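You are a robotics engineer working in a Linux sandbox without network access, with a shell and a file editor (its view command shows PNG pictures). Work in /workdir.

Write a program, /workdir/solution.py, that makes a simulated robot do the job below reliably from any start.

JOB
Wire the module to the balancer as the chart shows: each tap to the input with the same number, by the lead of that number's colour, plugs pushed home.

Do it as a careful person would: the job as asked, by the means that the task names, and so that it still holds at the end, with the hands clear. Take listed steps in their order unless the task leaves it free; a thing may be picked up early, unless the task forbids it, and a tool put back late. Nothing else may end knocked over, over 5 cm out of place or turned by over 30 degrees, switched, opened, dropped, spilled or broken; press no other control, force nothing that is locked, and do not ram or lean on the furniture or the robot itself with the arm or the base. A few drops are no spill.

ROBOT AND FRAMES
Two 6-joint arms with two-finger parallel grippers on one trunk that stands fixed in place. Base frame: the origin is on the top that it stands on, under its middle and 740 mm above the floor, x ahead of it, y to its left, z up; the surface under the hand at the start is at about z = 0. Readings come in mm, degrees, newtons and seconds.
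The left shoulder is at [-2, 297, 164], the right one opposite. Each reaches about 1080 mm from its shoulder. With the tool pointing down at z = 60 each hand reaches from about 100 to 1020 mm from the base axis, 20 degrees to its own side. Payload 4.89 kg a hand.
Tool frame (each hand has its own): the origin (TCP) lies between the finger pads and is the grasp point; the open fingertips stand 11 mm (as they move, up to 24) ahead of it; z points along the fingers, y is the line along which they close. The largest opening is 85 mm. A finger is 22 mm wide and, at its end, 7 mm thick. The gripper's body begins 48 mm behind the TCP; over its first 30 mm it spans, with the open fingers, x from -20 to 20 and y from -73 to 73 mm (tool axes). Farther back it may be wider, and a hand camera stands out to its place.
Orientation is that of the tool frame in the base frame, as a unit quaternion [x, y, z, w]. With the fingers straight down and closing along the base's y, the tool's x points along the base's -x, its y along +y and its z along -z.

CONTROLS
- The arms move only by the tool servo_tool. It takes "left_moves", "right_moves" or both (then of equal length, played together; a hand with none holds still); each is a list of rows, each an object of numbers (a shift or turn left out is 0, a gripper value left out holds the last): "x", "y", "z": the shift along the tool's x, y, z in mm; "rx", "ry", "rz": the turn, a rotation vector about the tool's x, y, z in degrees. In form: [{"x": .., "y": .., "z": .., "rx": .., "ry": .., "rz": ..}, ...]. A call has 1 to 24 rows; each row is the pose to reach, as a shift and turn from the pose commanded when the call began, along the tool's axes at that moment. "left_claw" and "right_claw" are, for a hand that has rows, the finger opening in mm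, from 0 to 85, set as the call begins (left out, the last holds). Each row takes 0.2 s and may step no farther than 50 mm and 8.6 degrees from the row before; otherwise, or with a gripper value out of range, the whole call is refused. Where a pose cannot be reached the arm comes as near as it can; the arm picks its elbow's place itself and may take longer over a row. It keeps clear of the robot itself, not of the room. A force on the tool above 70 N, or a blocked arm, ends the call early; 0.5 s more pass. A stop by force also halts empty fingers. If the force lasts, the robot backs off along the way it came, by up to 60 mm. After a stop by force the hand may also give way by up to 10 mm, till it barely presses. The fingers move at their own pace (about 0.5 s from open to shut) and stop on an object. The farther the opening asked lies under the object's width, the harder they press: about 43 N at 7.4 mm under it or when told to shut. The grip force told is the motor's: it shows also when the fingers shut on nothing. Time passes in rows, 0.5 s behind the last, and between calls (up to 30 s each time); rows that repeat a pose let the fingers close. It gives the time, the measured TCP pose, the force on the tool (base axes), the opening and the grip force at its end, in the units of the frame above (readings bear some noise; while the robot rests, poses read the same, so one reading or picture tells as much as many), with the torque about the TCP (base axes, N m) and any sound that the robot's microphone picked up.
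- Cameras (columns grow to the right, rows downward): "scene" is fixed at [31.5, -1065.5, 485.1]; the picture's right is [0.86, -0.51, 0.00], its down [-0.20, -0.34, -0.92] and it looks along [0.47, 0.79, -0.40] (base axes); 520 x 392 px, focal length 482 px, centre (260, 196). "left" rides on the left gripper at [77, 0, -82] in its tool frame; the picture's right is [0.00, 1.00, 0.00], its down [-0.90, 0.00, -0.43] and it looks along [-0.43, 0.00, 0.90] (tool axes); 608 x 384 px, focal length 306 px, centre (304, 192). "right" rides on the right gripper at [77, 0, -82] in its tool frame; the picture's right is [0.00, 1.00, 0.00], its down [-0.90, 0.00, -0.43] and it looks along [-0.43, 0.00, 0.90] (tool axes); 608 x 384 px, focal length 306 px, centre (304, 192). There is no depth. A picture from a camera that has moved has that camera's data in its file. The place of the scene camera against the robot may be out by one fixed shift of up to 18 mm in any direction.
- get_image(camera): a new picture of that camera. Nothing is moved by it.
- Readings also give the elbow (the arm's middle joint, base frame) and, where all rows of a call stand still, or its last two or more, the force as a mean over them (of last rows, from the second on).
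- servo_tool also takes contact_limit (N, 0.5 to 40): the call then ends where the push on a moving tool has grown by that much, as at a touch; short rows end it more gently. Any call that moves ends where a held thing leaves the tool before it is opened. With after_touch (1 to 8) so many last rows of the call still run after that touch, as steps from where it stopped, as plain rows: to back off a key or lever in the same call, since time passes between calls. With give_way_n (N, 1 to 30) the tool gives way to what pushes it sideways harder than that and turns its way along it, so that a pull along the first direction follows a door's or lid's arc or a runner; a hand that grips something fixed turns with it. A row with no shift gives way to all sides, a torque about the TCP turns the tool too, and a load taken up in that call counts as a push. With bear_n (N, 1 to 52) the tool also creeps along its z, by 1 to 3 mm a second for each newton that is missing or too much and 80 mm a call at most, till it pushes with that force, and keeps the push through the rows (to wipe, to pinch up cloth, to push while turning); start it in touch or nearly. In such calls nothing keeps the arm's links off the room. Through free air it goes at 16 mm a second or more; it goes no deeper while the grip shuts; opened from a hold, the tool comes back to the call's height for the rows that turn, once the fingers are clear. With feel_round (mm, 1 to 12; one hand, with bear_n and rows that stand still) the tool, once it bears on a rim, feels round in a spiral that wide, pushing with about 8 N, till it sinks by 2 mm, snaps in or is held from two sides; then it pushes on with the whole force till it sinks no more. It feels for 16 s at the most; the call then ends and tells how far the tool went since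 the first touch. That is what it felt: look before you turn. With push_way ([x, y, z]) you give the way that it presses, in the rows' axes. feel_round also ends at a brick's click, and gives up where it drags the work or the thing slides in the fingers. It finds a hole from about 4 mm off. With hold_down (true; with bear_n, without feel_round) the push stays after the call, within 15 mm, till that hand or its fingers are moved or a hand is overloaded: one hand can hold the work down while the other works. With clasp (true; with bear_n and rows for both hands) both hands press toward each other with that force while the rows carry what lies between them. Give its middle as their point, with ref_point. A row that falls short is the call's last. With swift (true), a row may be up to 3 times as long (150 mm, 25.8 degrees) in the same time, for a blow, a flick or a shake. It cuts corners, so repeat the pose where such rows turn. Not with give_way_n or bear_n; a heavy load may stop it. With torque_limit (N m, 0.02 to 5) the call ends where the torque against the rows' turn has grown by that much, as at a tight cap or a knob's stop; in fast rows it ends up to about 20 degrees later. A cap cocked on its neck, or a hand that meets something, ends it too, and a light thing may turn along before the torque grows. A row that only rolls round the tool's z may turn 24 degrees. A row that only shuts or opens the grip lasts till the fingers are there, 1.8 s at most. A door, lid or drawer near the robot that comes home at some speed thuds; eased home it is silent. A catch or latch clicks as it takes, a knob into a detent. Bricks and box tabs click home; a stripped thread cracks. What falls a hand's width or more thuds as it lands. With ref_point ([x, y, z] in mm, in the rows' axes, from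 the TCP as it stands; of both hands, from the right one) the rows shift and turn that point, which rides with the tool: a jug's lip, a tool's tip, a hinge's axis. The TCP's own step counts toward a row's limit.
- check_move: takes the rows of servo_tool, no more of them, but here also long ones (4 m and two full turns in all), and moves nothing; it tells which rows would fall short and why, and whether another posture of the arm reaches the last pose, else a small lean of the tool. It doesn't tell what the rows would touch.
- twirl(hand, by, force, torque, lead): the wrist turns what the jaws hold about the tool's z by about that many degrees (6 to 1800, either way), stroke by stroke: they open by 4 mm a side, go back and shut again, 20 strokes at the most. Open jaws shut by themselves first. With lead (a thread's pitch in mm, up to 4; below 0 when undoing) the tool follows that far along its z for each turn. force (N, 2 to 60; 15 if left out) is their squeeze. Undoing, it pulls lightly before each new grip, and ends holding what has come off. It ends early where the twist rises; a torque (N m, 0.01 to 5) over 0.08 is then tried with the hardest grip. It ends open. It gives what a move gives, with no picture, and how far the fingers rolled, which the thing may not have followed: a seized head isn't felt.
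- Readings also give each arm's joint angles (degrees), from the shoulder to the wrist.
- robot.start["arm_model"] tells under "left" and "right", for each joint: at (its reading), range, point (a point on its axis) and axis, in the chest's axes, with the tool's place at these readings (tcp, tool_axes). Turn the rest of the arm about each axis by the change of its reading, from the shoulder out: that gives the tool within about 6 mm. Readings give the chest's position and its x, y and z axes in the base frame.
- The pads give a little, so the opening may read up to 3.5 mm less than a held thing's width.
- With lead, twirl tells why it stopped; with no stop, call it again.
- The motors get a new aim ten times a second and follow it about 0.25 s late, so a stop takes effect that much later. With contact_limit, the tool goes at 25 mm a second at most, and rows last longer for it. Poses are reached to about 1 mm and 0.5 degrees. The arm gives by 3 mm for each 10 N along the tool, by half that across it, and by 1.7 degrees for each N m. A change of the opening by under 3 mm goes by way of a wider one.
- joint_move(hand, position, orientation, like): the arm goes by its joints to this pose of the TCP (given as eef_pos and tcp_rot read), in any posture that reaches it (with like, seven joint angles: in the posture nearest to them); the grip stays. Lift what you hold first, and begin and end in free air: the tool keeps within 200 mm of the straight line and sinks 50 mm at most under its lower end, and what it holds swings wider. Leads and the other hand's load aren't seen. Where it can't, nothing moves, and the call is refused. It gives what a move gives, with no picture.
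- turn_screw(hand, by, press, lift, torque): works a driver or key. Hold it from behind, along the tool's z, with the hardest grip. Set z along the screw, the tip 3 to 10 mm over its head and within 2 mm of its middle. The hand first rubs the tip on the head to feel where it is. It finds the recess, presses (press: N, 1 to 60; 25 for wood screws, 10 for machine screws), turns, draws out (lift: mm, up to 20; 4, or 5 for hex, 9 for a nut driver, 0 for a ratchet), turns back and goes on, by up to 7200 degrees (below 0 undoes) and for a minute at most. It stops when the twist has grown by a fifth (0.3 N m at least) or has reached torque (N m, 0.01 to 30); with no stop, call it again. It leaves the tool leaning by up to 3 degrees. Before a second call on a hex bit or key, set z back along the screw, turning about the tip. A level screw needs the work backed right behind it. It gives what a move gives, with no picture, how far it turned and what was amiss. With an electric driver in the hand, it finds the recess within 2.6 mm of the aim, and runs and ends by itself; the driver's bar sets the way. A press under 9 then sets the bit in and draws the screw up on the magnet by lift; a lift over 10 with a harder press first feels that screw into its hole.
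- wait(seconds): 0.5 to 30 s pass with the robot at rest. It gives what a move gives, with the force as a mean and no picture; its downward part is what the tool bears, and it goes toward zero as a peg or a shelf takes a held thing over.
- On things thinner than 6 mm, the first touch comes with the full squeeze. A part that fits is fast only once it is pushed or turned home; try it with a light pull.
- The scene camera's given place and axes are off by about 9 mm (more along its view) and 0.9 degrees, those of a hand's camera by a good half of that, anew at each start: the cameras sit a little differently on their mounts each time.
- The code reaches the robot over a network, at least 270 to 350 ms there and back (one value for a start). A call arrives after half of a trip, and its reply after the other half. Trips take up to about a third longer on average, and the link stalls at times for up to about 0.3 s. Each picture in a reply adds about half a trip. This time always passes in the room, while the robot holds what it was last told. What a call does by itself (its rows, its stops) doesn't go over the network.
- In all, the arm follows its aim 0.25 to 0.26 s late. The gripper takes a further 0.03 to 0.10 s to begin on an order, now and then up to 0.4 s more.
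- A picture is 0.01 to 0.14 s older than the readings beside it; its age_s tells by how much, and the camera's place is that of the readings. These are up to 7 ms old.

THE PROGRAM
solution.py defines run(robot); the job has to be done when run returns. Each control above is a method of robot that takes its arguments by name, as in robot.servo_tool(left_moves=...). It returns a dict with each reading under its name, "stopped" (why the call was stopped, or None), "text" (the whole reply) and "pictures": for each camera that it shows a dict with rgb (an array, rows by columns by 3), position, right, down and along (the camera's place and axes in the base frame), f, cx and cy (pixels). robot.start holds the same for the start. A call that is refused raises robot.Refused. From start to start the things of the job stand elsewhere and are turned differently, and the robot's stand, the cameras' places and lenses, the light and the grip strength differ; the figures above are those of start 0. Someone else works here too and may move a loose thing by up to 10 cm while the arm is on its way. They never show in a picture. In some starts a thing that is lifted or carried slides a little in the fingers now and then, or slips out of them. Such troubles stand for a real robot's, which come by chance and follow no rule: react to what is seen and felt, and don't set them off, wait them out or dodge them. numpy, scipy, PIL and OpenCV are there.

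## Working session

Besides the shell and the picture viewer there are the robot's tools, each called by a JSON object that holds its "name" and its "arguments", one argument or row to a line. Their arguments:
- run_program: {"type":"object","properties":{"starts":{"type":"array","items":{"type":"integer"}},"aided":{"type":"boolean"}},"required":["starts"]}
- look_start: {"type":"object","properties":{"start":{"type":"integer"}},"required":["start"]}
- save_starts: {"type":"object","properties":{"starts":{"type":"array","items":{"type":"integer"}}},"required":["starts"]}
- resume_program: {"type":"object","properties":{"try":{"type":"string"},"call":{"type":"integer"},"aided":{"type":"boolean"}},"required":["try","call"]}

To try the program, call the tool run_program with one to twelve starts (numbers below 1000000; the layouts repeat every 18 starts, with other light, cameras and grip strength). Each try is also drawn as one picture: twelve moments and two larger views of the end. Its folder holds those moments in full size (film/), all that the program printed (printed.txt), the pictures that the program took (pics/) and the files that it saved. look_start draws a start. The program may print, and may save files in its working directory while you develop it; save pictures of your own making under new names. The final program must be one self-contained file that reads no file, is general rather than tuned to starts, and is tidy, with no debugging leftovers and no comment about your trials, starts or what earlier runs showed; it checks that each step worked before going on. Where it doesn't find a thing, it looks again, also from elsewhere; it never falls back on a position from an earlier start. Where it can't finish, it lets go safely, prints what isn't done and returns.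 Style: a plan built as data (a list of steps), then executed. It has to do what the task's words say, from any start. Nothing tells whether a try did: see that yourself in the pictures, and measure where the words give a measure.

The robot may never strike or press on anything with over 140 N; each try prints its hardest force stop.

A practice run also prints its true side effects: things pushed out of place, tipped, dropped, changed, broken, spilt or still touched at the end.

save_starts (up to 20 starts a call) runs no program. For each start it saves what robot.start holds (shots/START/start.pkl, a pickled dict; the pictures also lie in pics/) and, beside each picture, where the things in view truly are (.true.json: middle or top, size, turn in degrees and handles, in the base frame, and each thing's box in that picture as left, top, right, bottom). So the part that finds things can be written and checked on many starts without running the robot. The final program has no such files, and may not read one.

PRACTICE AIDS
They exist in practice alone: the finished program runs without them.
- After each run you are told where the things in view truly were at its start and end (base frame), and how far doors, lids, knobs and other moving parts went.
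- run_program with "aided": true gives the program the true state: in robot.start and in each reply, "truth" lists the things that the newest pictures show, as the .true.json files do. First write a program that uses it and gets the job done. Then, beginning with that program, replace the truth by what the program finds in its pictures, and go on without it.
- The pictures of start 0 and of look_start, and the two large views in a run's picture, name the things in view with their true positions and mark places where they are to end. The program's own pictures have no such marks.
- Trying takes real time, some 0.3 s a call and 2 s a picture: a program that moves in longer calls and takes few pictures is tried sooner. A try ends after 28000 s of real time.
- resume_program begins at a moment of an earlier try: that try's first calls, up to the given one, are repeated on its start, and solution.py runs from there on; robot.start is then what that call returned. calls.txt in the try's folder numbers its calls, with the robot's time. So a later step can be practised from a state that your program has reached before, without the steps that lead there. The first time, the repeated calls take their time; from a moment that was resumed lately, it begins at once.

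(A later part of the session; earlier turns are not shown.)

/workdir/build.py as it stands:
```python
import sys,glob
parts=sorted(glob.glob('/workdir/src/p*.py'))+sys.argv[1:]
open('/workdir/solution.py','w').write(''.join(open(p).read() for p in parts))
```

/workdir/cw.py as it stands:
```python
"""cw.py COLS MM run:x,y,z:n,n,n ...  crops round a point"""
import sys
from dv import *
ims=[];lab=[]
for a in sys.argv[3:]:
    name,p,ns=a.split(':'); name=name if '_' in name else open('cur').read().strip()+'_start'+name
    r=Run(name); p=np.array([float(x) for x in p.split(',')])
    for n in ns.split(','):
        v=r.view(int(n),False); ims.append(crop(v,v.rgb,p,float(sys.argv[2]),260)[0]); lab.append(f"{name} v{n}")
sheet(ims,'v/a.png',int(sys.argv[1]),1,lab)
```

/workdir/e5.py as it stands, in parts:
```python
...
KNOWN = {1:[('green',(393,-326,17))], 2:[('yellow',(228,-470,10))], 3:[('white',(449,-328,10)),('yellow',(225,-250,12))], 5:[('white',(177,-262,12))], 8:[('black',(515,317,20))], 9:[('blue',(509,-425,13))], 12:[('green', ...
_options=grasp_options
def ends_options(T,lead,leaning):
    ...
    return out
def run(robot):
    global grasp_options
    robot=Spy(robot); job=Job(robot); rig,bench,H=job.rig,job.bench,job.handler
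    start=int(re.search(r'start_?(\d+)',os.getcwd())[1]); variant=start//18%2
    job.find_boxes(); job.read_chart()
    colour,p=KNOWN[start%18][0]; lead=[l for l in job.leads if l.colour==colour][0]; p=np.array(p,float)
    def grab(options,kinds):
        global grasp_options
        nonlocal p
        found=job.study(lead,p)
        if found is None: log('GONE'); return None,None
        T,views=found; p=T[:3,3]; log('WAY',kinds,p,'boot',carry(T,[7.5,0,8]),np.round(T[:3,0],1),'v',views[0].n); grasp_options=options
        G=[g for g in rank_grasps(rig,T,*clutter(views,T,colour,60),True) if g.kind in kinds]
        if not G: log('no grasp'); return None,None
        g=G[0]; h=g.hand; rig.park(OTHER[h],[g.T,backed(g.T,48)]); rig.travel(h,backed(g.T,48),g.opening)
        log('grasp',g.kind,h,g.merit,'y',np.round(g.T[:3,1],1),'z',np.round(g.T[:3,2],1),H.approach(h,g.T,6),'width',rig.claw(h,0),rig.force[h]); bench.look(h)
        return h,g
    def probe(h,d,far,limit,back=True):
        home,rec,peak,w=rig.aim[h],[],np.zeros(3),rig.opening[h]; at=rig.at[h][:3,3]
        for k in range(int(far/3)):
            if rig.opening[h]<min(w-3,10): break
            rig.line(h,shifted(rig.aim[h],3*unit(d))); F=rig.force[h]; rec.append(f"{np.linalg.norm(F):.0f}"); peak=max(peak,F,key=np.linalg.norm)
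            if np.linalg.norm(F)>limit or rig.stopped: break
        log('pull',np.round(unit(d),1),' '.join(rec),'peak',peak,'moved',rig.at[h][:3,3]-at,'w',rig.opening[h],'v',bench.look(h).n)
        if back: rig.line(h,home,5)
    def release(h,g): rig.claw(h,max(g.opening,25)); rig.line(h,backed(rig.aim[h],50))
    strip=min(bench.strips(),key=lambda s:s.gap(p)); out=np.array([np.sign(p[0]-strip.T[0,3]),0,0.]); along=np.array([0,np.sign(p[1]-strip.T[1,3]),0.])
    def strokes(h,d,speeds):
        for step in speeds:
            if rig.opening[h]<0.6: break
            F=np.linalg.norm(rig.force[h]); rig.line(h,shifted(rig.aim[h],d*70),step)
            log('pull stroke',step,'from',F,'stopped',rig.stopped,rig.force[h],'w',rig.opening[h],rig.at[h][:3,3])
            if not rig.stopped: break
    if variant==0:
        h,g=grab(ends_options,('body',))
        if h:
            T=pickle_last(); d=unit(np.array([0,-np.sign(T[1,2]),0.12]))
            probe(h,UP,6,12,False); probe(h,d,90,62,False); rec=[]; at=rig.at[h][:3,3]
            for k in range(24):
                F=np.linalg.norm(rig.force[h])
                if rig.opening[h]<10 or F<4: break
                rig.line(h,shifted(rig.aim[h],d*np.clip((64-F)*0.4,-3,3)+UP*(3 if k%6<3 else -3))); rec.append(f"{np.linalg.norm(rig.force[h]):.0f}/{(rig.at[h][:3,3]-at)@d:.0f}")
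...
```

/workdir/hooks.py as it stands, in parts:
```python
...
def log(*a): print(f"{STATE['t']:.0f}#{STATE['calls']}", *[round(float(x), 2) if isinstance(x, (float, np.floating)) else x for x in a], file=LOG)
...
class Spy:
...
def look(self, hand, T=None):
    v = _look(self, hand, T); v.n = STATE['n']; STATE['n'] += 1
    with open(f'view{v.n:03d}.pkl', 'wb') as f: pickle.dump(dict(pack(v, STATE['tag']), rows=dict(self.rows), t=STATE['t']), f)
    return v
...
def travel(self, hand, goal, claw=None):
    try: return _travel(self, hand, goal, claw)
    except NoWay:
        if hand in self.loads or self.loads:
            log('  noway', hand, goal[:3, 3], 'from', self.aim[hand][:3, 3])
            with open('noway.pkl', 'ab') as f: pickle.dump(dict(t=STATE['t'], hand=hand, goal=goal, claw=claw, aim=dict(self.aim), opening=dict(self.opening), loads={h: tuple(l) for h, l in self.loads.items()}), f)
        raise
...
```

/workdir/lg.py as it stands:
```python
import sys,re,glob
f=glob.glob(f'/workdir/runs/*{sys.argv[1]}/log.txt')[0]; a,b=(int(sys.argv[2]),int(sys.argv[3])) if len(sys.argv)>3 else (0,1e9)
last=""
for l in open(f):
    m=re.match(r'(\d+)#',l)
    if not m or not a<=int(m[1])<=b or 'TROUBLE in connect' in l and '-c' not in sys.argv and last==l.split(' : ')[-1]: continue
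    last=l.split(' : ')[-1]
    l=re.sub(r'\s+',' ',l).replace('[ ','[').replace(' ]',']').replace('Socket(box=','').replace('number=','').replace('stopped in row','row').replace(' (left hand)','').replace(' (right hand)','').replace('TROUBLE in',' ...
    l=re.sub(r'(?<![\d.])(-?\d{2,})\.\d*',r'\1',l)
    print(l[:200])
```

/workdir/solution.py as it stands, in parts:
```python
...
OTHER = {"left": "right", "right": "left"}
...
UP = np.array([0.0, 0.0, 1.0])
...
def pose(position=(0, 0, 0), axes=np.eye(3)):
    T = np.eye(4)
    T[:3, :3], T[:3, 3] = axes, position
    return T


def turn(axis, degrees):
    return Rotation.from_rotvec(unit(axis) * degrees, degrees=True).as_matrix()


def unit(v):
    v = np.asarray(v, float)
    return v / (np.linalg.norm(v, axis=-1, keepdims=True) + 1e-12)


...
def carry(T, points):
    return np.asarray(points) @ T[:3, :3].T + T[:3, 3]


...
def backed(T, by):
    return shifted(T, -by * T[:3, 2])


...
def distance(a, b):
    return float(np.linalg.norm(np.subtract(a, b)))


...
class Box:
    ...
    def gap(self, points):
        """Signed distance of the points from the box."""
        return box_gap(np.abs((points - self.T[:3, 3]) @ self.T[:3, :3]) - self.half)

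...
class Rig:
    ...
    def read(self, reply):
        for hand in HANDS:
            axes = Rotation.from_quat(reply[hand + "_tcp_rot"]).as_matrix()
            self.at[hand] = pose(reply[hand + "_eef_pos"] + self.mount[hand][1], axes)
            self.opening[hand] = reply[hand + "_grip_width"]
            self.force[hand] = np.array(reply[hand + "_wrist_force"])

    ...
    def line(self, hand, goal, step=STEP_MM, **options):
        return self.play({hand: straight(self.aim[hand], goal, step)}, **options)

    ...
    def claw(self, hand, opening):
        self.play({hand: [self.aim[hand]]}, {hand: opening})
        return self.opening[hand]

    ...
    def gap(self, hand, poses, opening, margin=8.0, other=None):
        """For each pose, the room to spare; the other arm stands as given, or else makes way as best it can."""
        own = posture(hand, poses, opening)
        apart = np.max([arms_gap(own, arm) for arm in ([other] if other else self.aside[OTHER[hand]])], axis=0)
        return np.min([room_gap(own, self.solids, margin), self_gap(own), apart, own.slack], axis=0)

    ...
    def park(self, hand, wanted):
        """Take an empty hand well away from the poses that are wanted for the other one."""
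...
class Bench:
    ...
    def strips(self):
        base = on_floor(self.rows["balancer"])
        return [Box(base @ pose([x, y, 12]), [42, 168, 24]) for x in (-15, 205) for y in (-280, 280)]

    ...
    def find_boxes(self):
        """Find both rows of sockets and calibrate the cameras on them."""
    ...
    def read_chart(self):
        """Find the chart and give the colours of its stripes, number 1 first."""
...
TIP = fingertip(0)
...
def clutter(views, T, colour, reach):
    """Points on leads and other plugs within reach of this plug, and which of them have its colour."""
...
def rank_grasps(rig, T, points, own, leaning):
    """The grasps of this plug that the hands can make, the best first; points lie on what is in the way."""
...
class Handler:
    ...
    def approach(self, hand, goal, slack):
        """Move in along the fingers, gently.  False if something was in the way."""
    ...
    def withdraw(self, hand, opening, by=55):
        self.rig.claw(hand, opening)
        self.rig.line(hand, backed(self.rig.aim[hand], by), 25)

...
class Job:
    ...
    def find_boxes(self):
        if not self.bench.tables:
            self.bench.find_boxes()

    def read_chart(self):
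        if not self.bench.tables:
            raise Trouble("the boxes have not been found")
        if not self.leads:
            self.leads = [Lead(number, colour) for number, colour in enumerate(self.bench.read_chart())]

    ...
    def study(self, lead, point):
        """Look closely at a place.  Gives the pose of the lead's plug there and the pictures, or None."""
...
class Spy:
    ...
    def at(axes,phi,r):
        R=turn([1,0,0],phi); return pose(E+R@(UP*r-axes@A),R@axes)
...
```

```bash
cd /workdir; for s in 1 19 2 3 21 9 27; do echo == $s; python3 lg.py 022_start$s | grep -E 'grasp|pull|TROUBLE|!!| \. ' | grep -v 'passed its limit' | tail -16 | cut -c1-170; done; python3 lg.py 022_start27 | grep -o 'limit at [0-9]*' | tr '\n' ' '
```

```text
== 1
73#44 . r [296 -227 24] F [-0.8, 0.1, 0.7] w 19 row 5: LIMIT 
76#46 grasp right 2.0 -1.0 40 
76#46 pull options 2 
98#49 . r [404 -327 247] F [-0.2, 1.5, -5.7] w 2.0 row 3: LIMIT 
98#49 TROUBLE the right hand was stopped on its way 
100#50 . r [404 -329 247] F [0.9, 0.3, -5.6] w 2.0 row 2: LIMIT 
100#50 TROUBLE the right hand was stopped on its way 
== 19
77#49 grasp right 2.1 -1.0 37 
77#49 pull options 2 
92#51 . r [375 -292 249] F [0.5, -1.3, -3.3] w 2.1 row 21: LIMIT 
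92#51 TROUBLE the right hand was stopped on its way 
94#52 . r [393 -319 252] F [2.9, -0.4, -13] w 2.1 row 3: LIMIT 
94#52 TROUBLE the right hand was stopped on its way 
== 2
77#48 grasp right 2.3 -1.0 19 
77#48 pull options 0 
== 3
83#48 grasp left 2.2 1.0 35 
83#48 pull options 1 
83#48 TROUBLE the left hand finds no clear way 
== 21
88#48 grasp left 2.6 1.0 35 
88#48 pull options 1 
88#48 TROUBLE the left hand finds no clear way 
== 9
72#47 grasp right 1.8 1.0 48 
72#47 pull options 10 
95#49 . r [478 -438 343] F [-0.4, -0.6, -5.3] w 1.8 row 11: LIMIT 
95#50 pull taut 321 [-0.4 -0.6 -5.3] z [0.7 0.7 0.1] [0, 50] w 1.8 v 19 
98#53 pull up 33@331 62@331 w 1.8 20 
100#54 pull stroke 0 10 from 62 35 w 1.8 331 
102#55 pull stroke 0 20 from 35 34 w 1.8 331 
103#56 pull stroke 0 30 from 34 7.37 w 1.3 345 
104#57 pull stroke 0 38 from 7.37 2.75 w 0.0 366 
106#58 pull stroke 0 45 from 2.75 0.92 w 0.0 521 
106#58 pull FREE? [0.4 -0.8 0.2] 521 0.0 
106#59 pull end 21 
168#71 pull AFTER [508 -425 13] 
== 27
94#52 pull up 32@330 58@330 61@333 w 1.9 20 
104#61 pull swing -60 37@330 35@328 61@338 58@330 64@333 60@331 65@332 65@329 w 2.5 21 
124#75 pull swing 40 55@327 56@332 59@336 62@331 61@331 57@333 59@337 57@339 57@343 56@346 58@350 55@353 60@358 w 2.3 22 
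142#89 pull swing -60 31@341 57@351 67@355 65@351 66@349 63@347 38@338 40@338 54@339 34@335 59@345 66@339 66@336 w 2.4 23 
145#90 pull stroke -60 20 from 65 24 w 1.4 345 
163#106 pull swing 40 56@357 61@361 57@363 58@353 69@357 39@353 69@363 48@358 67@368 48@364 64@374 51@372 64@380 w 1.4 24 
165#107 pull stroke 40 20 from 63 21 w 1.4 367 
176#117 pull swing 0 35@368 58@378 36@366 36@365 68@375 60@371 w 1.3 25 
177#118 pull stroke 0 10 from 60 54 w 0.1 375 
180#119 pull stroke 0 20 from 54 44 w 0.1 371 
182#120 pull stroke 0 30 from 44 45 w 0.1 370 
184#121 pull stroke 0 38 from 45 42 w 0.1 370 
186#122 pull stroke 0 45 from 42 43 w 0.1 370 
186#123 pull end 26 
233#132 . r [518 -340 173] F [-0.6, -0.5, 0.2] w 85 row 15: LIMIT 
265#138 pull AFTER [509 -425 12] 
limit at 70 limit at 70 limit at 72 limit at 70 limit at 72 limit at 70 limit at 74 limit at 85 limit at 75 limit at 71 limit at 70 limit at 93 limit at 127 limit at 81 limit at 86 limit at 83 
```

```bash
cd /workdir; python3 cw.py 4 35 021_start1:408,-322,18:22,23,24 021_start3:460,-325,18:23,24,25 021_start27:500,-428,18:20,21 016_start45:500,-428,18:14,15,20,21 2>&1 | tail -1; python3 lg.py 016_start45 | cut -c1-200 | tail -30
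```

```text
0#0 /workdir/runs/016_start45 
41#29 study [509 -425 13] 
49#35 fit blue [14, 15, 16] [509 -425 11] q 0.87 lead 0.03 pin z -0.06 boot z 1.0 
49#35 WAY ends gap 9.17 
49#35 grasp 0 [514 -434 2.5] z [-0. -0. -1.] 
61#41 approach True width 49 
71#50 . r [524 -434 48] F [-0.4, 0.0, -0.1] w 27 row 1: the held thing left the tool 
71#50 pull 13/35 12/35 12/35 12/35 12/35 19/35 18/35 4/27 moved [9.7 -0.4 22] 
75#53 study [509 -425 13] 
83#60 fit blue [19, 20, 21] [508 -437 14] q 0.93 lead 0.01 pin z 0.28 boot z -0.96 
86#62 fit blue [19, 20, 21, 22] [508 -437 14] q 0.92 lead 0.02 pin z 0.29 boot z -0.95 
91#64 fit blue [19, 20, 21, 22, 23] [507 -437 14] q 0.91 lead 0.01 pin z 0.28 boot z -0.95 
91#64 WAY pin gap 7.03 
91#64 grasp -5.82 [505 -467 20] z [-0.6 0. -0.8] 
104#71 approach True width 4.0 
110#77 . r [525 -467 53] F [-0.1, -0.8, 0.2] w 0.0 row 1: the held thing left the tool 
110#77 pull 4/4.0 6/4.0 8/4.0 9/4.0 3/0.0 moved [5. 0.6 14] 
114#80 study [509 -425 13] 
121#87 fit blue [26, 27, 28] [507 -438 13] q 0.84 lead 0.01 pin z 0.48 boot z 0.11 
124#89 fit blue [26, 27, 28, 29] [507 -438 13] q 0.88 lead 0.02 pin z 0.48 boot z 0.1 
128#91 fit blue [26, 27, 28, 29, 30] [507 -439 13] q 0.89 lead 0.0 pin z 0.5 boot z -0.86 
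128#91 MOVED [-1.4 -14 0.2] 
```

View /workdir/v/a.png

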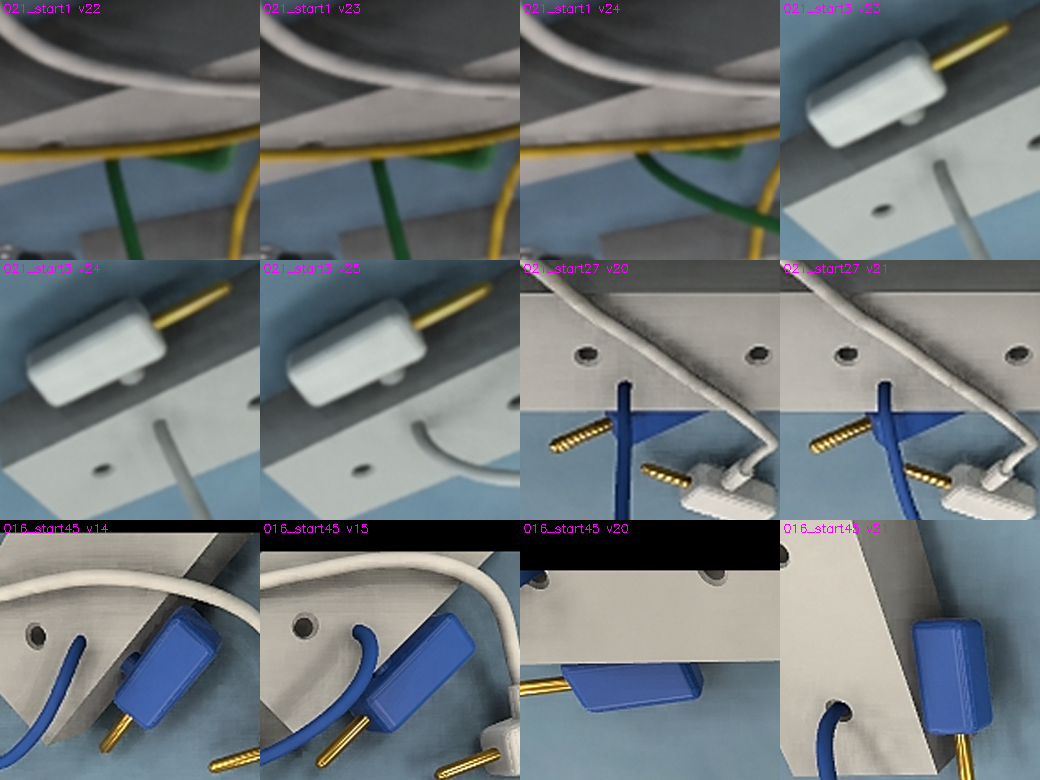

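```bash
cd /workdir && python3 - <<'E'
s=open('e5.py').read()
head=s[:s.index("_options=grasp_options")]
body='''def run(robot):
    robot=Spy(robot); job=Job(robot); rig,bench,H=job.rig,job.bench,job.handler
    start=int(re.search(r'start_?(\\d+)',os.getcwd())[1]); variant=start//18%2
    job.find_boxes(); job.read_chart()
    colour,p=KNOWN[start%18][variant if start%18==3 else 0]; lead=[l for l in job.leads if l.colour==colour][0]; p=np.array(p,float)
    strip=min(bench.strips(),key=lambda s:s.gap(p))
    for attempt in range(3):
        T,views=job.study(lead,p); E=np.array([strip.T[0,3]+11*np.sign(p[0]-strip.T[0,3]),carry(T,[0,0,8])[1],14.])
        G=[g for g in rank_grasps(rig,T,*clutter(views,T,colour,120),True) if g.kind=='lead' and distance(carry(g.T,[0,0,TIP]),E)>50]
        if not G: log('no grasp'); continue
        g=G[0]; h=g.hand; rig.park(OTHER[h],[g.T,backed(g.T,48)]); rig.travel(h,backed(g.T,48),g.opening)
        log('grasp',g.kind,h,g.merit,'y',np.round(g.T[:3,1],1),'z',np.round(g.T[:3,2],1),H.approach(h,g.T,6),'width',rig.claw(h,0),distance(carry(g.T,[0,0,TIP]),E))
        if rig.opening[h]>0.7: break
        H.withdraw(h,20)
    else: return
    axes=rig.aim[h][:3,:3]; A=np.array([0,0,TIP-5]); at=lambda d,r:pose(E+unit(d)*r-axes@A,axes)
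    radius=lambda:distance(carry(rig.at[h],A),E)
    r=radius(); rig.line(h,at(UP+0.5*unit(carry(rig.at[h],A)-E),0.85*r),10,contact_limit=10); rig.line(h,at(UP,r+90),10,contact_limit=8); r=radius(); log('pull taut',r,rig.force[h],'v',bench.look(h).n)
    rec=[]
    for k in range(28):
        yaw=180*k+(0,0,45,45,0,0,-45,-45,90,90)[k%10]*variant; lean=60
        while lean>10:
            d=turn(UP,yaw)@turn([0,1,0],lean)@UP
            if rig.gap(h,[at(d,r),at(d,r+15)],3,-2).min()>0: break
            lean-=10
        rig.line(h,at(d+0.6*UP,0.8*r),25); rig.line(h,at(d,r+45),6,contact_limit=20)
        rec.append(f'{lean}:{radius():.0f}/{np.linalg.norm(rig.force[h]):.0f}')
        if k%7==6 or not rig.stopped or rig.opening[h]<0.6: log('pull',' '.join(rec),'w',rig.opening[h],'v',bench.look(h).n); rec=[]
        if not rig.stopped or rig.opening[h]<0.6: log('pull FREE?',k); break
        r=0.7*r+0.3*(radius()-5)
    rig.line(h,at(UP,r+70),8,contact_limit=25); log('pull last',radius(),rig.stopped,bench.look(h).n)
    rig.line(h,at([np.sign(p[0]-strip.T[0,3]),0,0.7],0.8*r),10,contact_limit=15); H.withdraw(h,25)
    f=job.study(lead,p); log('pull AFTER',p,f and f[0][:3,3])
'''
open('e9.py','w').write(head+body)
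E
python3 build.py hooks.py e9.py && python3 -c "import ast;ast.parse(open('solution.py').read())" && echo 023 > cur
```

```text
(no output)
```

{"name": "run_program", "arguments": {
  "starts": [1,19,2,3,21,9,27,5]
}}

```text
start 1: the program ran to its end; ended at 121 s after 70 calls; force stops 0; side effects: none; picture: runs/023_start1/film.png
truly, at the start (base frame, mm): black lead middle [288.0, 301.0, 16.0]; black plug middle [430.0, 251.0, 31.0], turned 90.0 degrees; black plug middle [164.0, 235.0, 7.0], turned 8.0 degrees; brown lead middle [287.0, 331.0, 15.0]; brown plug middle [430.0, 293.0, 31.0], turned 90.0 degrees; red lead middle [269.0, 188.0, 10.0]; red plug middle [356.0, 199.0, 7.0], turned 41.0 degrees; red plug middle [151.0, 150.0, 7.0], turned -149.0 degrees; orange lead middle [298.0, 238.0, 12.0]; orange plug middle [430.0, 209.0, 31.0], turned 90.0 degrees; orange plug middle [185.0, 183.0, 31.0], turned 57.0 degrees; yellow lead middle [377.0, -319.0, 19.0]; yellow plug middle [501.0, -306.0, 7.0], turned 117.0 degrees; yellow plug middle [210.0, -309.0, 31.0], turned 90.0 degrees; green lead middle [318.0, -304.0, 11.0]; green plug middle [397.0, -316.0, 12.0], turned -63.0 degrees
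truly, at the end (base frame, mm): black lead middle [288.0, 301.0, 16.0]; black plug middle [430.0, 251.0, 31.0], turned 90.0 degrees; brown lead middle [287.0, 331.0, 15.0]; brown plug middle [430.0, 293.0, 31.0], turned 90.0 degrees; red lead middle [269.0, 188.0, 10.0]; red plug middle [356.0, 199.0, 7.0], turned 41.0 degrees; orange lead middle [298.0, 238.0, 12.0]; orange plug middle [430.0, 209.0, 31.0], turned 90.0 degrees; yellow lead middle [377.0, -319.0, 19.0]; yellow plug middle [501.0, -306.0, 7.0], turned 122.0 degrees; yellow plug middle [210.0, -309.0, 31.0], turned 90.0 degrees; green lead middle [324.0, -305.0, 13.0]; green plug middle [395.0, -319.0, 13.0], turned -69.0 degrees; green plug middle [293.0, -188.0, 7.0], turned 83.0 degrees; blue lead middle [335.0, -439.0, 7.0]; blue plug middle [477.0, -441.0, 11.0], turned 114.0 degrees

start 19: the program ran to its end; ended at 179 s after 119 calls; force stops 0; side effects: none; picture: runs/023_start19/film.png
truly, at the start (base frame, mm): black lead middle [288.0, 301.0, 16.0]; black plug middle [430.0, 251.0, 31.0], turned 90.0 degrees; brown lead middle [287.0, 331.0, 15.0]; brown plug middle [430.0, 293.0, 31.0], turned 90.0 degrees; red lead middle [269.0, 188.0, 10.0]; red plug middle [356.0, 199.0, 7.0], turned 41.0 degrees; orange lead middle [298.0, 238.0, 12.0]; orange plug middle [430.0, 209.0, 31.0], turned 90.0 degrees; yellow lead middle [377.0, -319.0, 19.0]; yellow plug middle [501.0, -306.0, 7.0], turned 117.0 degrees; yellow plug middle [210.0, -309.0, 31.0], turned 90.0 degrees; green lead middle [318.0, -304.0, 11.0]; green plug middle [397.0, -316.0, 12.0], turned -63.0 degrees; green plug middle [293.0, -188.0, 7.0], turned 81.0 degrees; blue lead middle [335.0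, -439.0, 7.0]; blue plug middle [477.0, -441.0, 11.0], turned 114.0 degrees
truly, at the end (base frame, mm): black lead middle [288.0, 301.0, 16.0]; black plug middle [430.0, 251.0, 31.0], turned 90.0 degrees; brown lead middle [287.0, 331.0, 15.0]; brown plug middle [430.0, 293.0, 31.0], turned 90.0 degrees; red lead middle [269.0, 188.0, 10.0]; red plug middle [356.0, 199.0, 7.0], turned 41.0 degrees; orange lead middle [298.0, 238.0, 12.0]; orange plug middle [430.0, 209.0, 31.0], turned 90.0 degrees; orange plug middle [185.0, 183.0, 31.0], turned 57.0 degrees; yellow lead middle [371.0, -333.0, 19.0]; yellow plug middle [500.0, -315.0, 7.0], turned 121.0 degrees; yellow plug middle [210.0, -309.0, 31.0], turned 85.0 degrees; green lead middle [352.0, -339.0, 12.0]; green plug middle [395.0, -320.0, 11.0], turned -47.0 degrees; green plug middle [303.0, -240.0, 7.0], turned 100.0 degrees; blue lead middle [335.0, -439.0, 7.0]

start 2: the program crashed; ended at 186 s after 145 calls; force stops 0; side effects: none; picture: runs/023_start2/film.png
truly, at the start (base frame, mm): black lead middle [402.0, 141.0, 15.0]; black plug middle [530.0, 90.0, 7.0], turned 61.0 degrees; black plug middle [236.0, 93.0, 31.0], turned 129.0 degrees; brown lead middle [255.0, 162.0, 5.0]; brown plug middle [373.0, 85.0, 10.0], turned 92.0 degrees; brown plug middle [103.0, 160.0, 7.0], turned -22.0 degrees; red lead middle [407.0, 64.0, 13.0]; red plug middle [538.0, -7.0, 8.0], turned 161.0 degrees; red plug middle [303.0, 39.0, 7.0], turned 160.0 degrees; orange lead middle [314.0, 104.0, 19.0]; orange plug middle [480.0, 59.0, 31.0], turned 90.0 degrees; orange plug middle [215.0, 50.0, 12.0], turned -87.0 degrees; yellow lead middle [413.0, -466.0, 24.0]; yellow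 plug middle [543.0, -459.0, 7.0], turned 5.0 degrees; green lead middle [275.0, -349.0, 42.0]; blue lead middle [329.0, -660.0, 5.0]
truly, at the end (base frame, mm): black lead middle [402.0, 141.0, 15.0]; black plug middle [530.0, 90.0, 7.0], turned 61.0 degrees; black plug middle [236.0, 93.0, 31.0], turned 129.0 degrees; brown lead middle [255.0, 162.0, 5.0]; brown plug middle [373.0, 85.0, 10.0], turned 92.0 degrees; brown plug middle [103.0, 160.0, 7.0], turned -22.0 degrees; red lead middle [407.0, 64.0, 13.0]; red plug middle [538.0, -7.0, 8.0], turned 161.0 degrees; red plug middle [303.0, 39.0, 7.0], turned 160.0 degrees; orange lead middle [314.0, 104.0, 19.0]; orange plug middle [480.0, 59.0, 31.0], turned 90.0 degrees; orange plug middle [215.0, 50.0, 12.0], turned -87.0 degrees; yellow lead middle [377.0, -470.0, 31.0]; yellow plug middle [230.0, -479.0, 12.0], turned 23.0 degrees; green lead middle [275.0, -349.0, 42.0]; green plug middle [208.0, -393.0, 8.0], turned 23.0 degrees
Traceback (most recent call last):
  File "solution.py", line 2128, in run
    f=job.study(lead,p); log('pull AFTER',p,f and f[0][:3,3])
  File "solution.py", line 2047, in g
    try: return f(self, *a)
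                ~^^^^^^^^^^
  File "solution.py", line 1834, in study
    views.append(bench.close_look(point, views))
                 ~~~~~~~~~~~~~~~~^^^^^^^^^^^^^^
  File "solution.py", line 1109, in close_look
    raise Trouble("no hand can get a close look")
<run_path>.Trouble: no hand can get a close look

start 3: the program ran to its end; ended at 197 s after 123 calls; force stops 0; side effects: none; picture: runs/023_start3/film.png
truly, at the start (base frame, mm): black lead middle [446.0, 332.0, 22.0]; black plug middle [564.0, 306.0, 7.0], turned -160.0 degrees; black plug middle [260.0, 301.0, 31.0], turned 90.0 degrees; brown lead middle [403.0, 402.0, 8.0]; brown plug middle [485.0, 419.0, 8.0], turned 7.0 degrees; red lead middle [424.0, 182.0, 4.0]; red plug middle [487.0, 171.0, 10.0], turned -26.0 degrees; red plug middle [343.0, 79.0, 7.0], turned 68.0 degrees; orange lead middle [401.0, 321.0, 15.0]; orange plug middle [545.0, 285.0, 7.0], turned -176.0 degrees; orange plug middle [260.0, 259.0, 31.0], turned 89.0 degrees; yellow lead middle [406.0, -256.0, 21.0]; yellow plug middle [531.0, -272.0, 7.0], turned -167.0 degrees; yellow plug middle [223.0, -257.0, 14.0], turned -60.0 degrees; green lead middle [377.0, -213.0, 21.0]; green plug middle [541.0, -188.0, 8.0], turned -133.0 degrees
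truly, at the end (base frame, mm): black lead middle [446.0, 332.0, 22.0]; black plug middle [564.0, 306.0, 7.0], turned -160.0 degrees; black plug middle [260.0, 301.0, 31.0], turned 90.0 degrees; brown lead middle [403.0, 402.0, 8.0]; brown plug middle [485.0, 419.0, 8.0], turned 7.0 degrees; red lead middle [424.0, 182.0, 4.0]; red plug middle [487.0, 171.0, 10.0], turned -26.0 degrees; red plug middle [343.0, 79.0, 7.0], turned 68.0 degrees; orange lead middle [401.0, 321.0, 15.0]; orange plug middle [545.0, 285.0, 7.0], turned -176.0 degrees; orange plug middle [260.0, 259.0, 31.0], turned 89.0 degrees; yellow lead middle [406.0, -258.0, 22.0]; yellow plug middle [530.0, -272.0, 7.0], turned 172.0 degrees; yellow plug middle [223.0, -257.0, 13.0], turned -46.0 degrees; green lead middle [377.0, -213.0, 21.0]; green plug middle [541.0, -188.0, 8.0], turned -133.0 degrees

start 21: the program ran to its end; ended at 199 s after 117 calls; force stops 0; side effects: none; picture: runs/023_start21/film.png
truly, at the start (base frame, mm): black lead middle [446.0, 332.0, 22.0]; black plug middle [564.0, 306.0, 7.0], turned -160.0 degrees; black plug middle [260.0, 301.0, 31.0], turned 90.0 degrees; brown lead middle [403.0, 402.0, 8.0]; brown plug middle [485.0, 419.0, 8.0], turned 7.0 degrees; brown plug middle [260.0, 343.0, 31.0], turned 90.0 degrees; red lead middle [424.0, 182.0, 4.0]; red plug middle [487.0, 171.0, 10.0], turned -26.0 degrees; red plug middle [343.0, 79.0, 7.0], turned 68.0 degrees; orange lead middle [401.0, 321.0, 15.0]; orange plug middle [545.0, 285.0, 7.0], turned -176.0 degrees; orange plug middle [260.0, 259.0, 31.0], turned 89.0 degrees; yellow lead middle [406.0, -256.0, 21.0]; yellow plug middle [531.0, -272.0, 7.0], turned -167.0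 degrees; yellow plug middle [223.0, -257.0, 14.0], turned -60.0 degrees; green lead middle [377.0, -213.0, 21.0]
truly, at the end (base frame, mm): black lead middle [446.0, 332.0, 22.0]; black plug middle [260.0, 301.0, 31.0], turned 90.0 degrees; brown lead middle [403.0, 402.0, 8.0]; brown plug middle [260.0, 343.0, 31.0], turned 90.0 degrees; red lead middle [424.0, 182.0, 4.0]; red plug middle [343.0, 79.0, 7.0], turned 68.0 degrees; orange lead middle [401.0, 321.0, 15.0]; orange plug middle [260.0, 259.0, 31.0], turned 89.0 degrees; yellow lead middle [344.0, -257.0, 26.0]; yellow plug middle [509.0, -267.0, 9.0], turned 0.0 degrees; yellow plug middle [223.0, -257.0, 13.0], turned -44.0 degrees; green lead middle [377.0, -212.0, 21.0]; green plug middle [541.0, -188.0, 8.0], turned -133.0 degrees; green plug middle [248.0, -153.0, 8.0], turned -3.0 degrees; blue lead middle [365.0, -421.0, 6.0]; blue plug middle [526.0, -434.0, 7.0], turned -24.0 degrees

start 9: the program ran to its end; ended at 225 s after 140 calls; force stops 0; side effects: none; picture: runs/023_start9/film.png
truly, at the start (base frame, mm): black lead middle [336.0, 245.0, 16.0]; black plug middle [480.0, 201.0, 31.0], turned 90.0 degrees; black plug middle [191.0, 181.0, 8.0], turned 30.0 degrees; brown lead middle [247.0, 227.0, 16.0]; brown plug middle [363.0, 125.0, 10.0], turned 128.0 degrees; brown plug middle [116.0, 279.0, 7.0], turned -80.0 degrees; red lead middle [359.0, 116.0, 24.0]; red plug middle [523.0, 122.0, 8.0], turned 126.0 degrees; orange lead middle [370.0, 218.0, 12.0]; orange plug middle [480.0, 159.0, 31.0], turned 90.0 degrees; orange plug middle [260.0, 159.0, 31.0], turned 90.0 degrees; yellow lead middle [370.0, -418.0, 12.0]; yellow plug middle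 [480.0, -359.0, 31.0], turned 90.0 degrees; yellow plug middle [260.0, -359.0, 31.0], turned 90.0 degrees; green lead middle [416.0, -284.0, 18.0]; green plug middle [568.0, -338.0, 7.0], turned 108.0 degrees
truly, at the end (base frame, mm): black lead middle [336.0, 245.0, 16.0]; black plug middle [480.0, 201.0, 31.0], turned 90.0 degrees; black plug middle [191.0, 181.0, 8.0], turned 30.0 degrees; brown lead middle [247.0, 227.0, 16.0]; brown plug middle [363.0, 125.0, 10.0], turned 128.0 degrees; red lead middle [359.0, 116.0, 24.0]; red plug middle [523.0, 122.0, 8.0], turned 126.0 degrees; orange lead middle [370.0, 218.0, 12.0]; orange plug middle [480.0, 159.0, 31.0], turned 90.0 degrees; orange plug middle [260.0, 159.0, 31.0], turned 90.0 degrees; yellow lead middle [370.0, -418.0, 12.0]; yellow plug middle [480.0, -359.0, 31.0], turned 90.0 degrees; yellow plug middle [260.0, -359.0, 31.0], turned 90.0 degrees; green lead middle [416.0, -284.0, 18.0]; green plug middle [568.0, -338.0, 7.0], turned 108.0 degrees; green plug middle [316.0, -262.0, 7.0], turned -39.0 degrees

start 27: the program ran to its end; ended at 104 s after 69 calls; force stops 0; side effects: none; picture: runs/023_start27/film.png
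truly, at the start (base frame, mm): black lead middle [336.0, 245.0, 16.0]; black plug middle [480.0, 201.0, 31.0], turned 90.0 degrees; brown lead middle [247.0, 227.0, 16.0]; brown plug middle [363.0, 125.0, 10.0], turned 128.0 degrees; red lead middle [359.0, 116.0, 24.0]; red plug middle [523.0, 122.0, 8.0], turned 126.0 degrees; orange lead middle [370.0, 218.0, 12.0]; orange plug middle [480.0, 159.0, 31.0], turned 90.0 degrees; orange plug middle [260.0, 159.0, 31.0], turned 90.0 degrees; yellow lead middle [370.0, -418.0, 12.0]; yellow plug middle [480.0, -359.0, 31.0], turned 90.0 degrees; yellow plug middle [260.0, -359.0, 31.0], turned 90.0 degrees; green lead middle [416.0, -284.0, 18.0]; green plug middle [568.0, -338.0, 7.0], turned 108.0 degrees; green plug middle [316.0, -262.0, 7.0], turned -39.0 degrees; blue lead middle [407.0, -490.0, 15.0]
truly, at the end (base frame, mm): black lead middle [336.0, 245.0, 16.0]; black plug middle [480.0, 201.0, 31.0], turned 90.0 degrees; brown lead middle [247.0, 227.0, 16.0]; brown plug middle [363.0, 125.0, 10.0], turned 128.0 degrees; brown plug middle [116.0, 279.0, 7.0], turned -80.0 degrees; red lead middle [359.0, 116.0, 24.0]; red plug middle [523.0, 122.0, 8.0], turned 126.0 degrees; orange lead middle [370.0, 218.0, 12.0]; orange plug middle [480.0, 159.0, 31.0], turned 90.0 degrees; yellow lead middle [370.0, -418.0, 12.0]; yellow plug middle [480.0, -359.0, 31.0], turned 90.0 degrees; yellow plug middle [260.0, -359.0, 31.0], turned 90.0 degrees; green lead middle [416.0, -284.0, 18.0]; green plug middle [568.0, -338.0, 7.0], turned 108.0 degrees; green plug middle [316.0, -262.0, 7.0], turned -39.0 degrees; blue lead middle [407.0, -490.0, 15.0]

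start 5: the program ran to its end; ended at 232 s after 114 calls; force stops 0; side effects: none; picture: runs/023_start5/film.png
truly, at the start (base frame, mm): black lead middle [320.0, 410.0, 12.0]; black plug middle [430.0, 351.0, 31.0], turned 90.0 degrees; black plug middle [210.0, 351.0, 31.0], turned 90.0 degrees; brown lead middle [383.0, 424.0, 10.0]; brown plug middle [490.0, 370.0, 7.0], turned -149.0 degrees; brown plug middle [210.0, 393.0, 31.0], turned 90.0 degrees; red lead middle [367.0, 302.0, 18.0]; red plug middle [359.0, 233.0, 8.0], turned -35.0 degrees; red plug middle [263.0, 280.0, 7.0], turned 25.0 degrees; orange lead middle [370.0, 322.0, 18.0]; orange plug middle [504.0, 297.0, 7.0], turned -111.0 degrees; orange plug middle [210.0, 309.0, 31.0], turned 90.0 degrees; yellow lead middle [271.0, -248.0, 21.0]; yellow plug middle [430.0, -209.0, 31.0], turned 90.0 degrees; yellow plug middle [131.0, -208.0, 7.0], turned -20.0 degrees; green lead middle [272.0, -205.0, 20.0]
truly, at the end (base frame, mm): black lead middle [320.0, 410.0, 12.0]; black plug middle [430.0, 351.0, 31.0], turned 90.0 degrees; black plug middle [210.0, 351.0, 31.0], turned 90.0 degrees; brown lead middle [383.0, 424.0, 10.0]; brown plug middle [490.0, 370.0, 7.0], turned -149.0 degrees; brown plug middle [210.0, 393.0, 31.0], turned 90.0 degrees; red lead middle [367.0, 302.0, 18.0]; red plug middle [359.0, 233.0, 8.0], turned -35.0 degrees; red plug middle [263.0, 280.0, 7.0], turned 25.0 degrees; orange lead middle [370.0, 322.0, 18.0]; orange plug middle [504.0, 297.0, 7.0], turned -111.0 degrees; orange plug middle [210.0, 309.0, 31.0], turned 90.0 degrees; yellow lead middle [269.0, -245.0, 21.0]; yellow plug middle [128.0, -204.0, 7.0], turned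 -13.0 degrees; green lead middle [272.0, -205.0, 20.0]; green plug middle [430.0, -167.0, 31.0], turned 90.0 degrees
```

```bash
cd /workdir; ls; wc -l src/*.py
```

```text
ba0.py
ba1.py
build.py
calib0.pkl
cur
cv.py
cw.py
dv.py
e1.py
e2.py
e3.py
e4.py
e5.py
e6.py
e7.py
e8.py
e9.py
ed.py
exp_base.py
fake.py
fits.pkl
hooks.py
hv.py
kin0.py
layouts.pkl
lg.py
lib.py
mont.py
pics
rect.py
runs
shots
solution.py
src
src_v1
src_v2
start0
t1.py
t10.py
t11.py
t12.py
t13.py
t2.py
t20.py
t21.py
t22.py
t23.py
t24.py
t3.py
t4.py
t4b.py
t5.py
t6.py
t7.py
t8.py
t9.py
v
vs.py
   267 src/p1_body.py
   260 src/p2_rig.py
   174 src/p3_view.py
   107 src/p4_paint.py
   301 src/p5_bench.py
   176 src/p6_plug.py
   147 src/p7_grasp.py
   308 src/p8_hands.py
   252 src/p9_job.py
  1992 total
```

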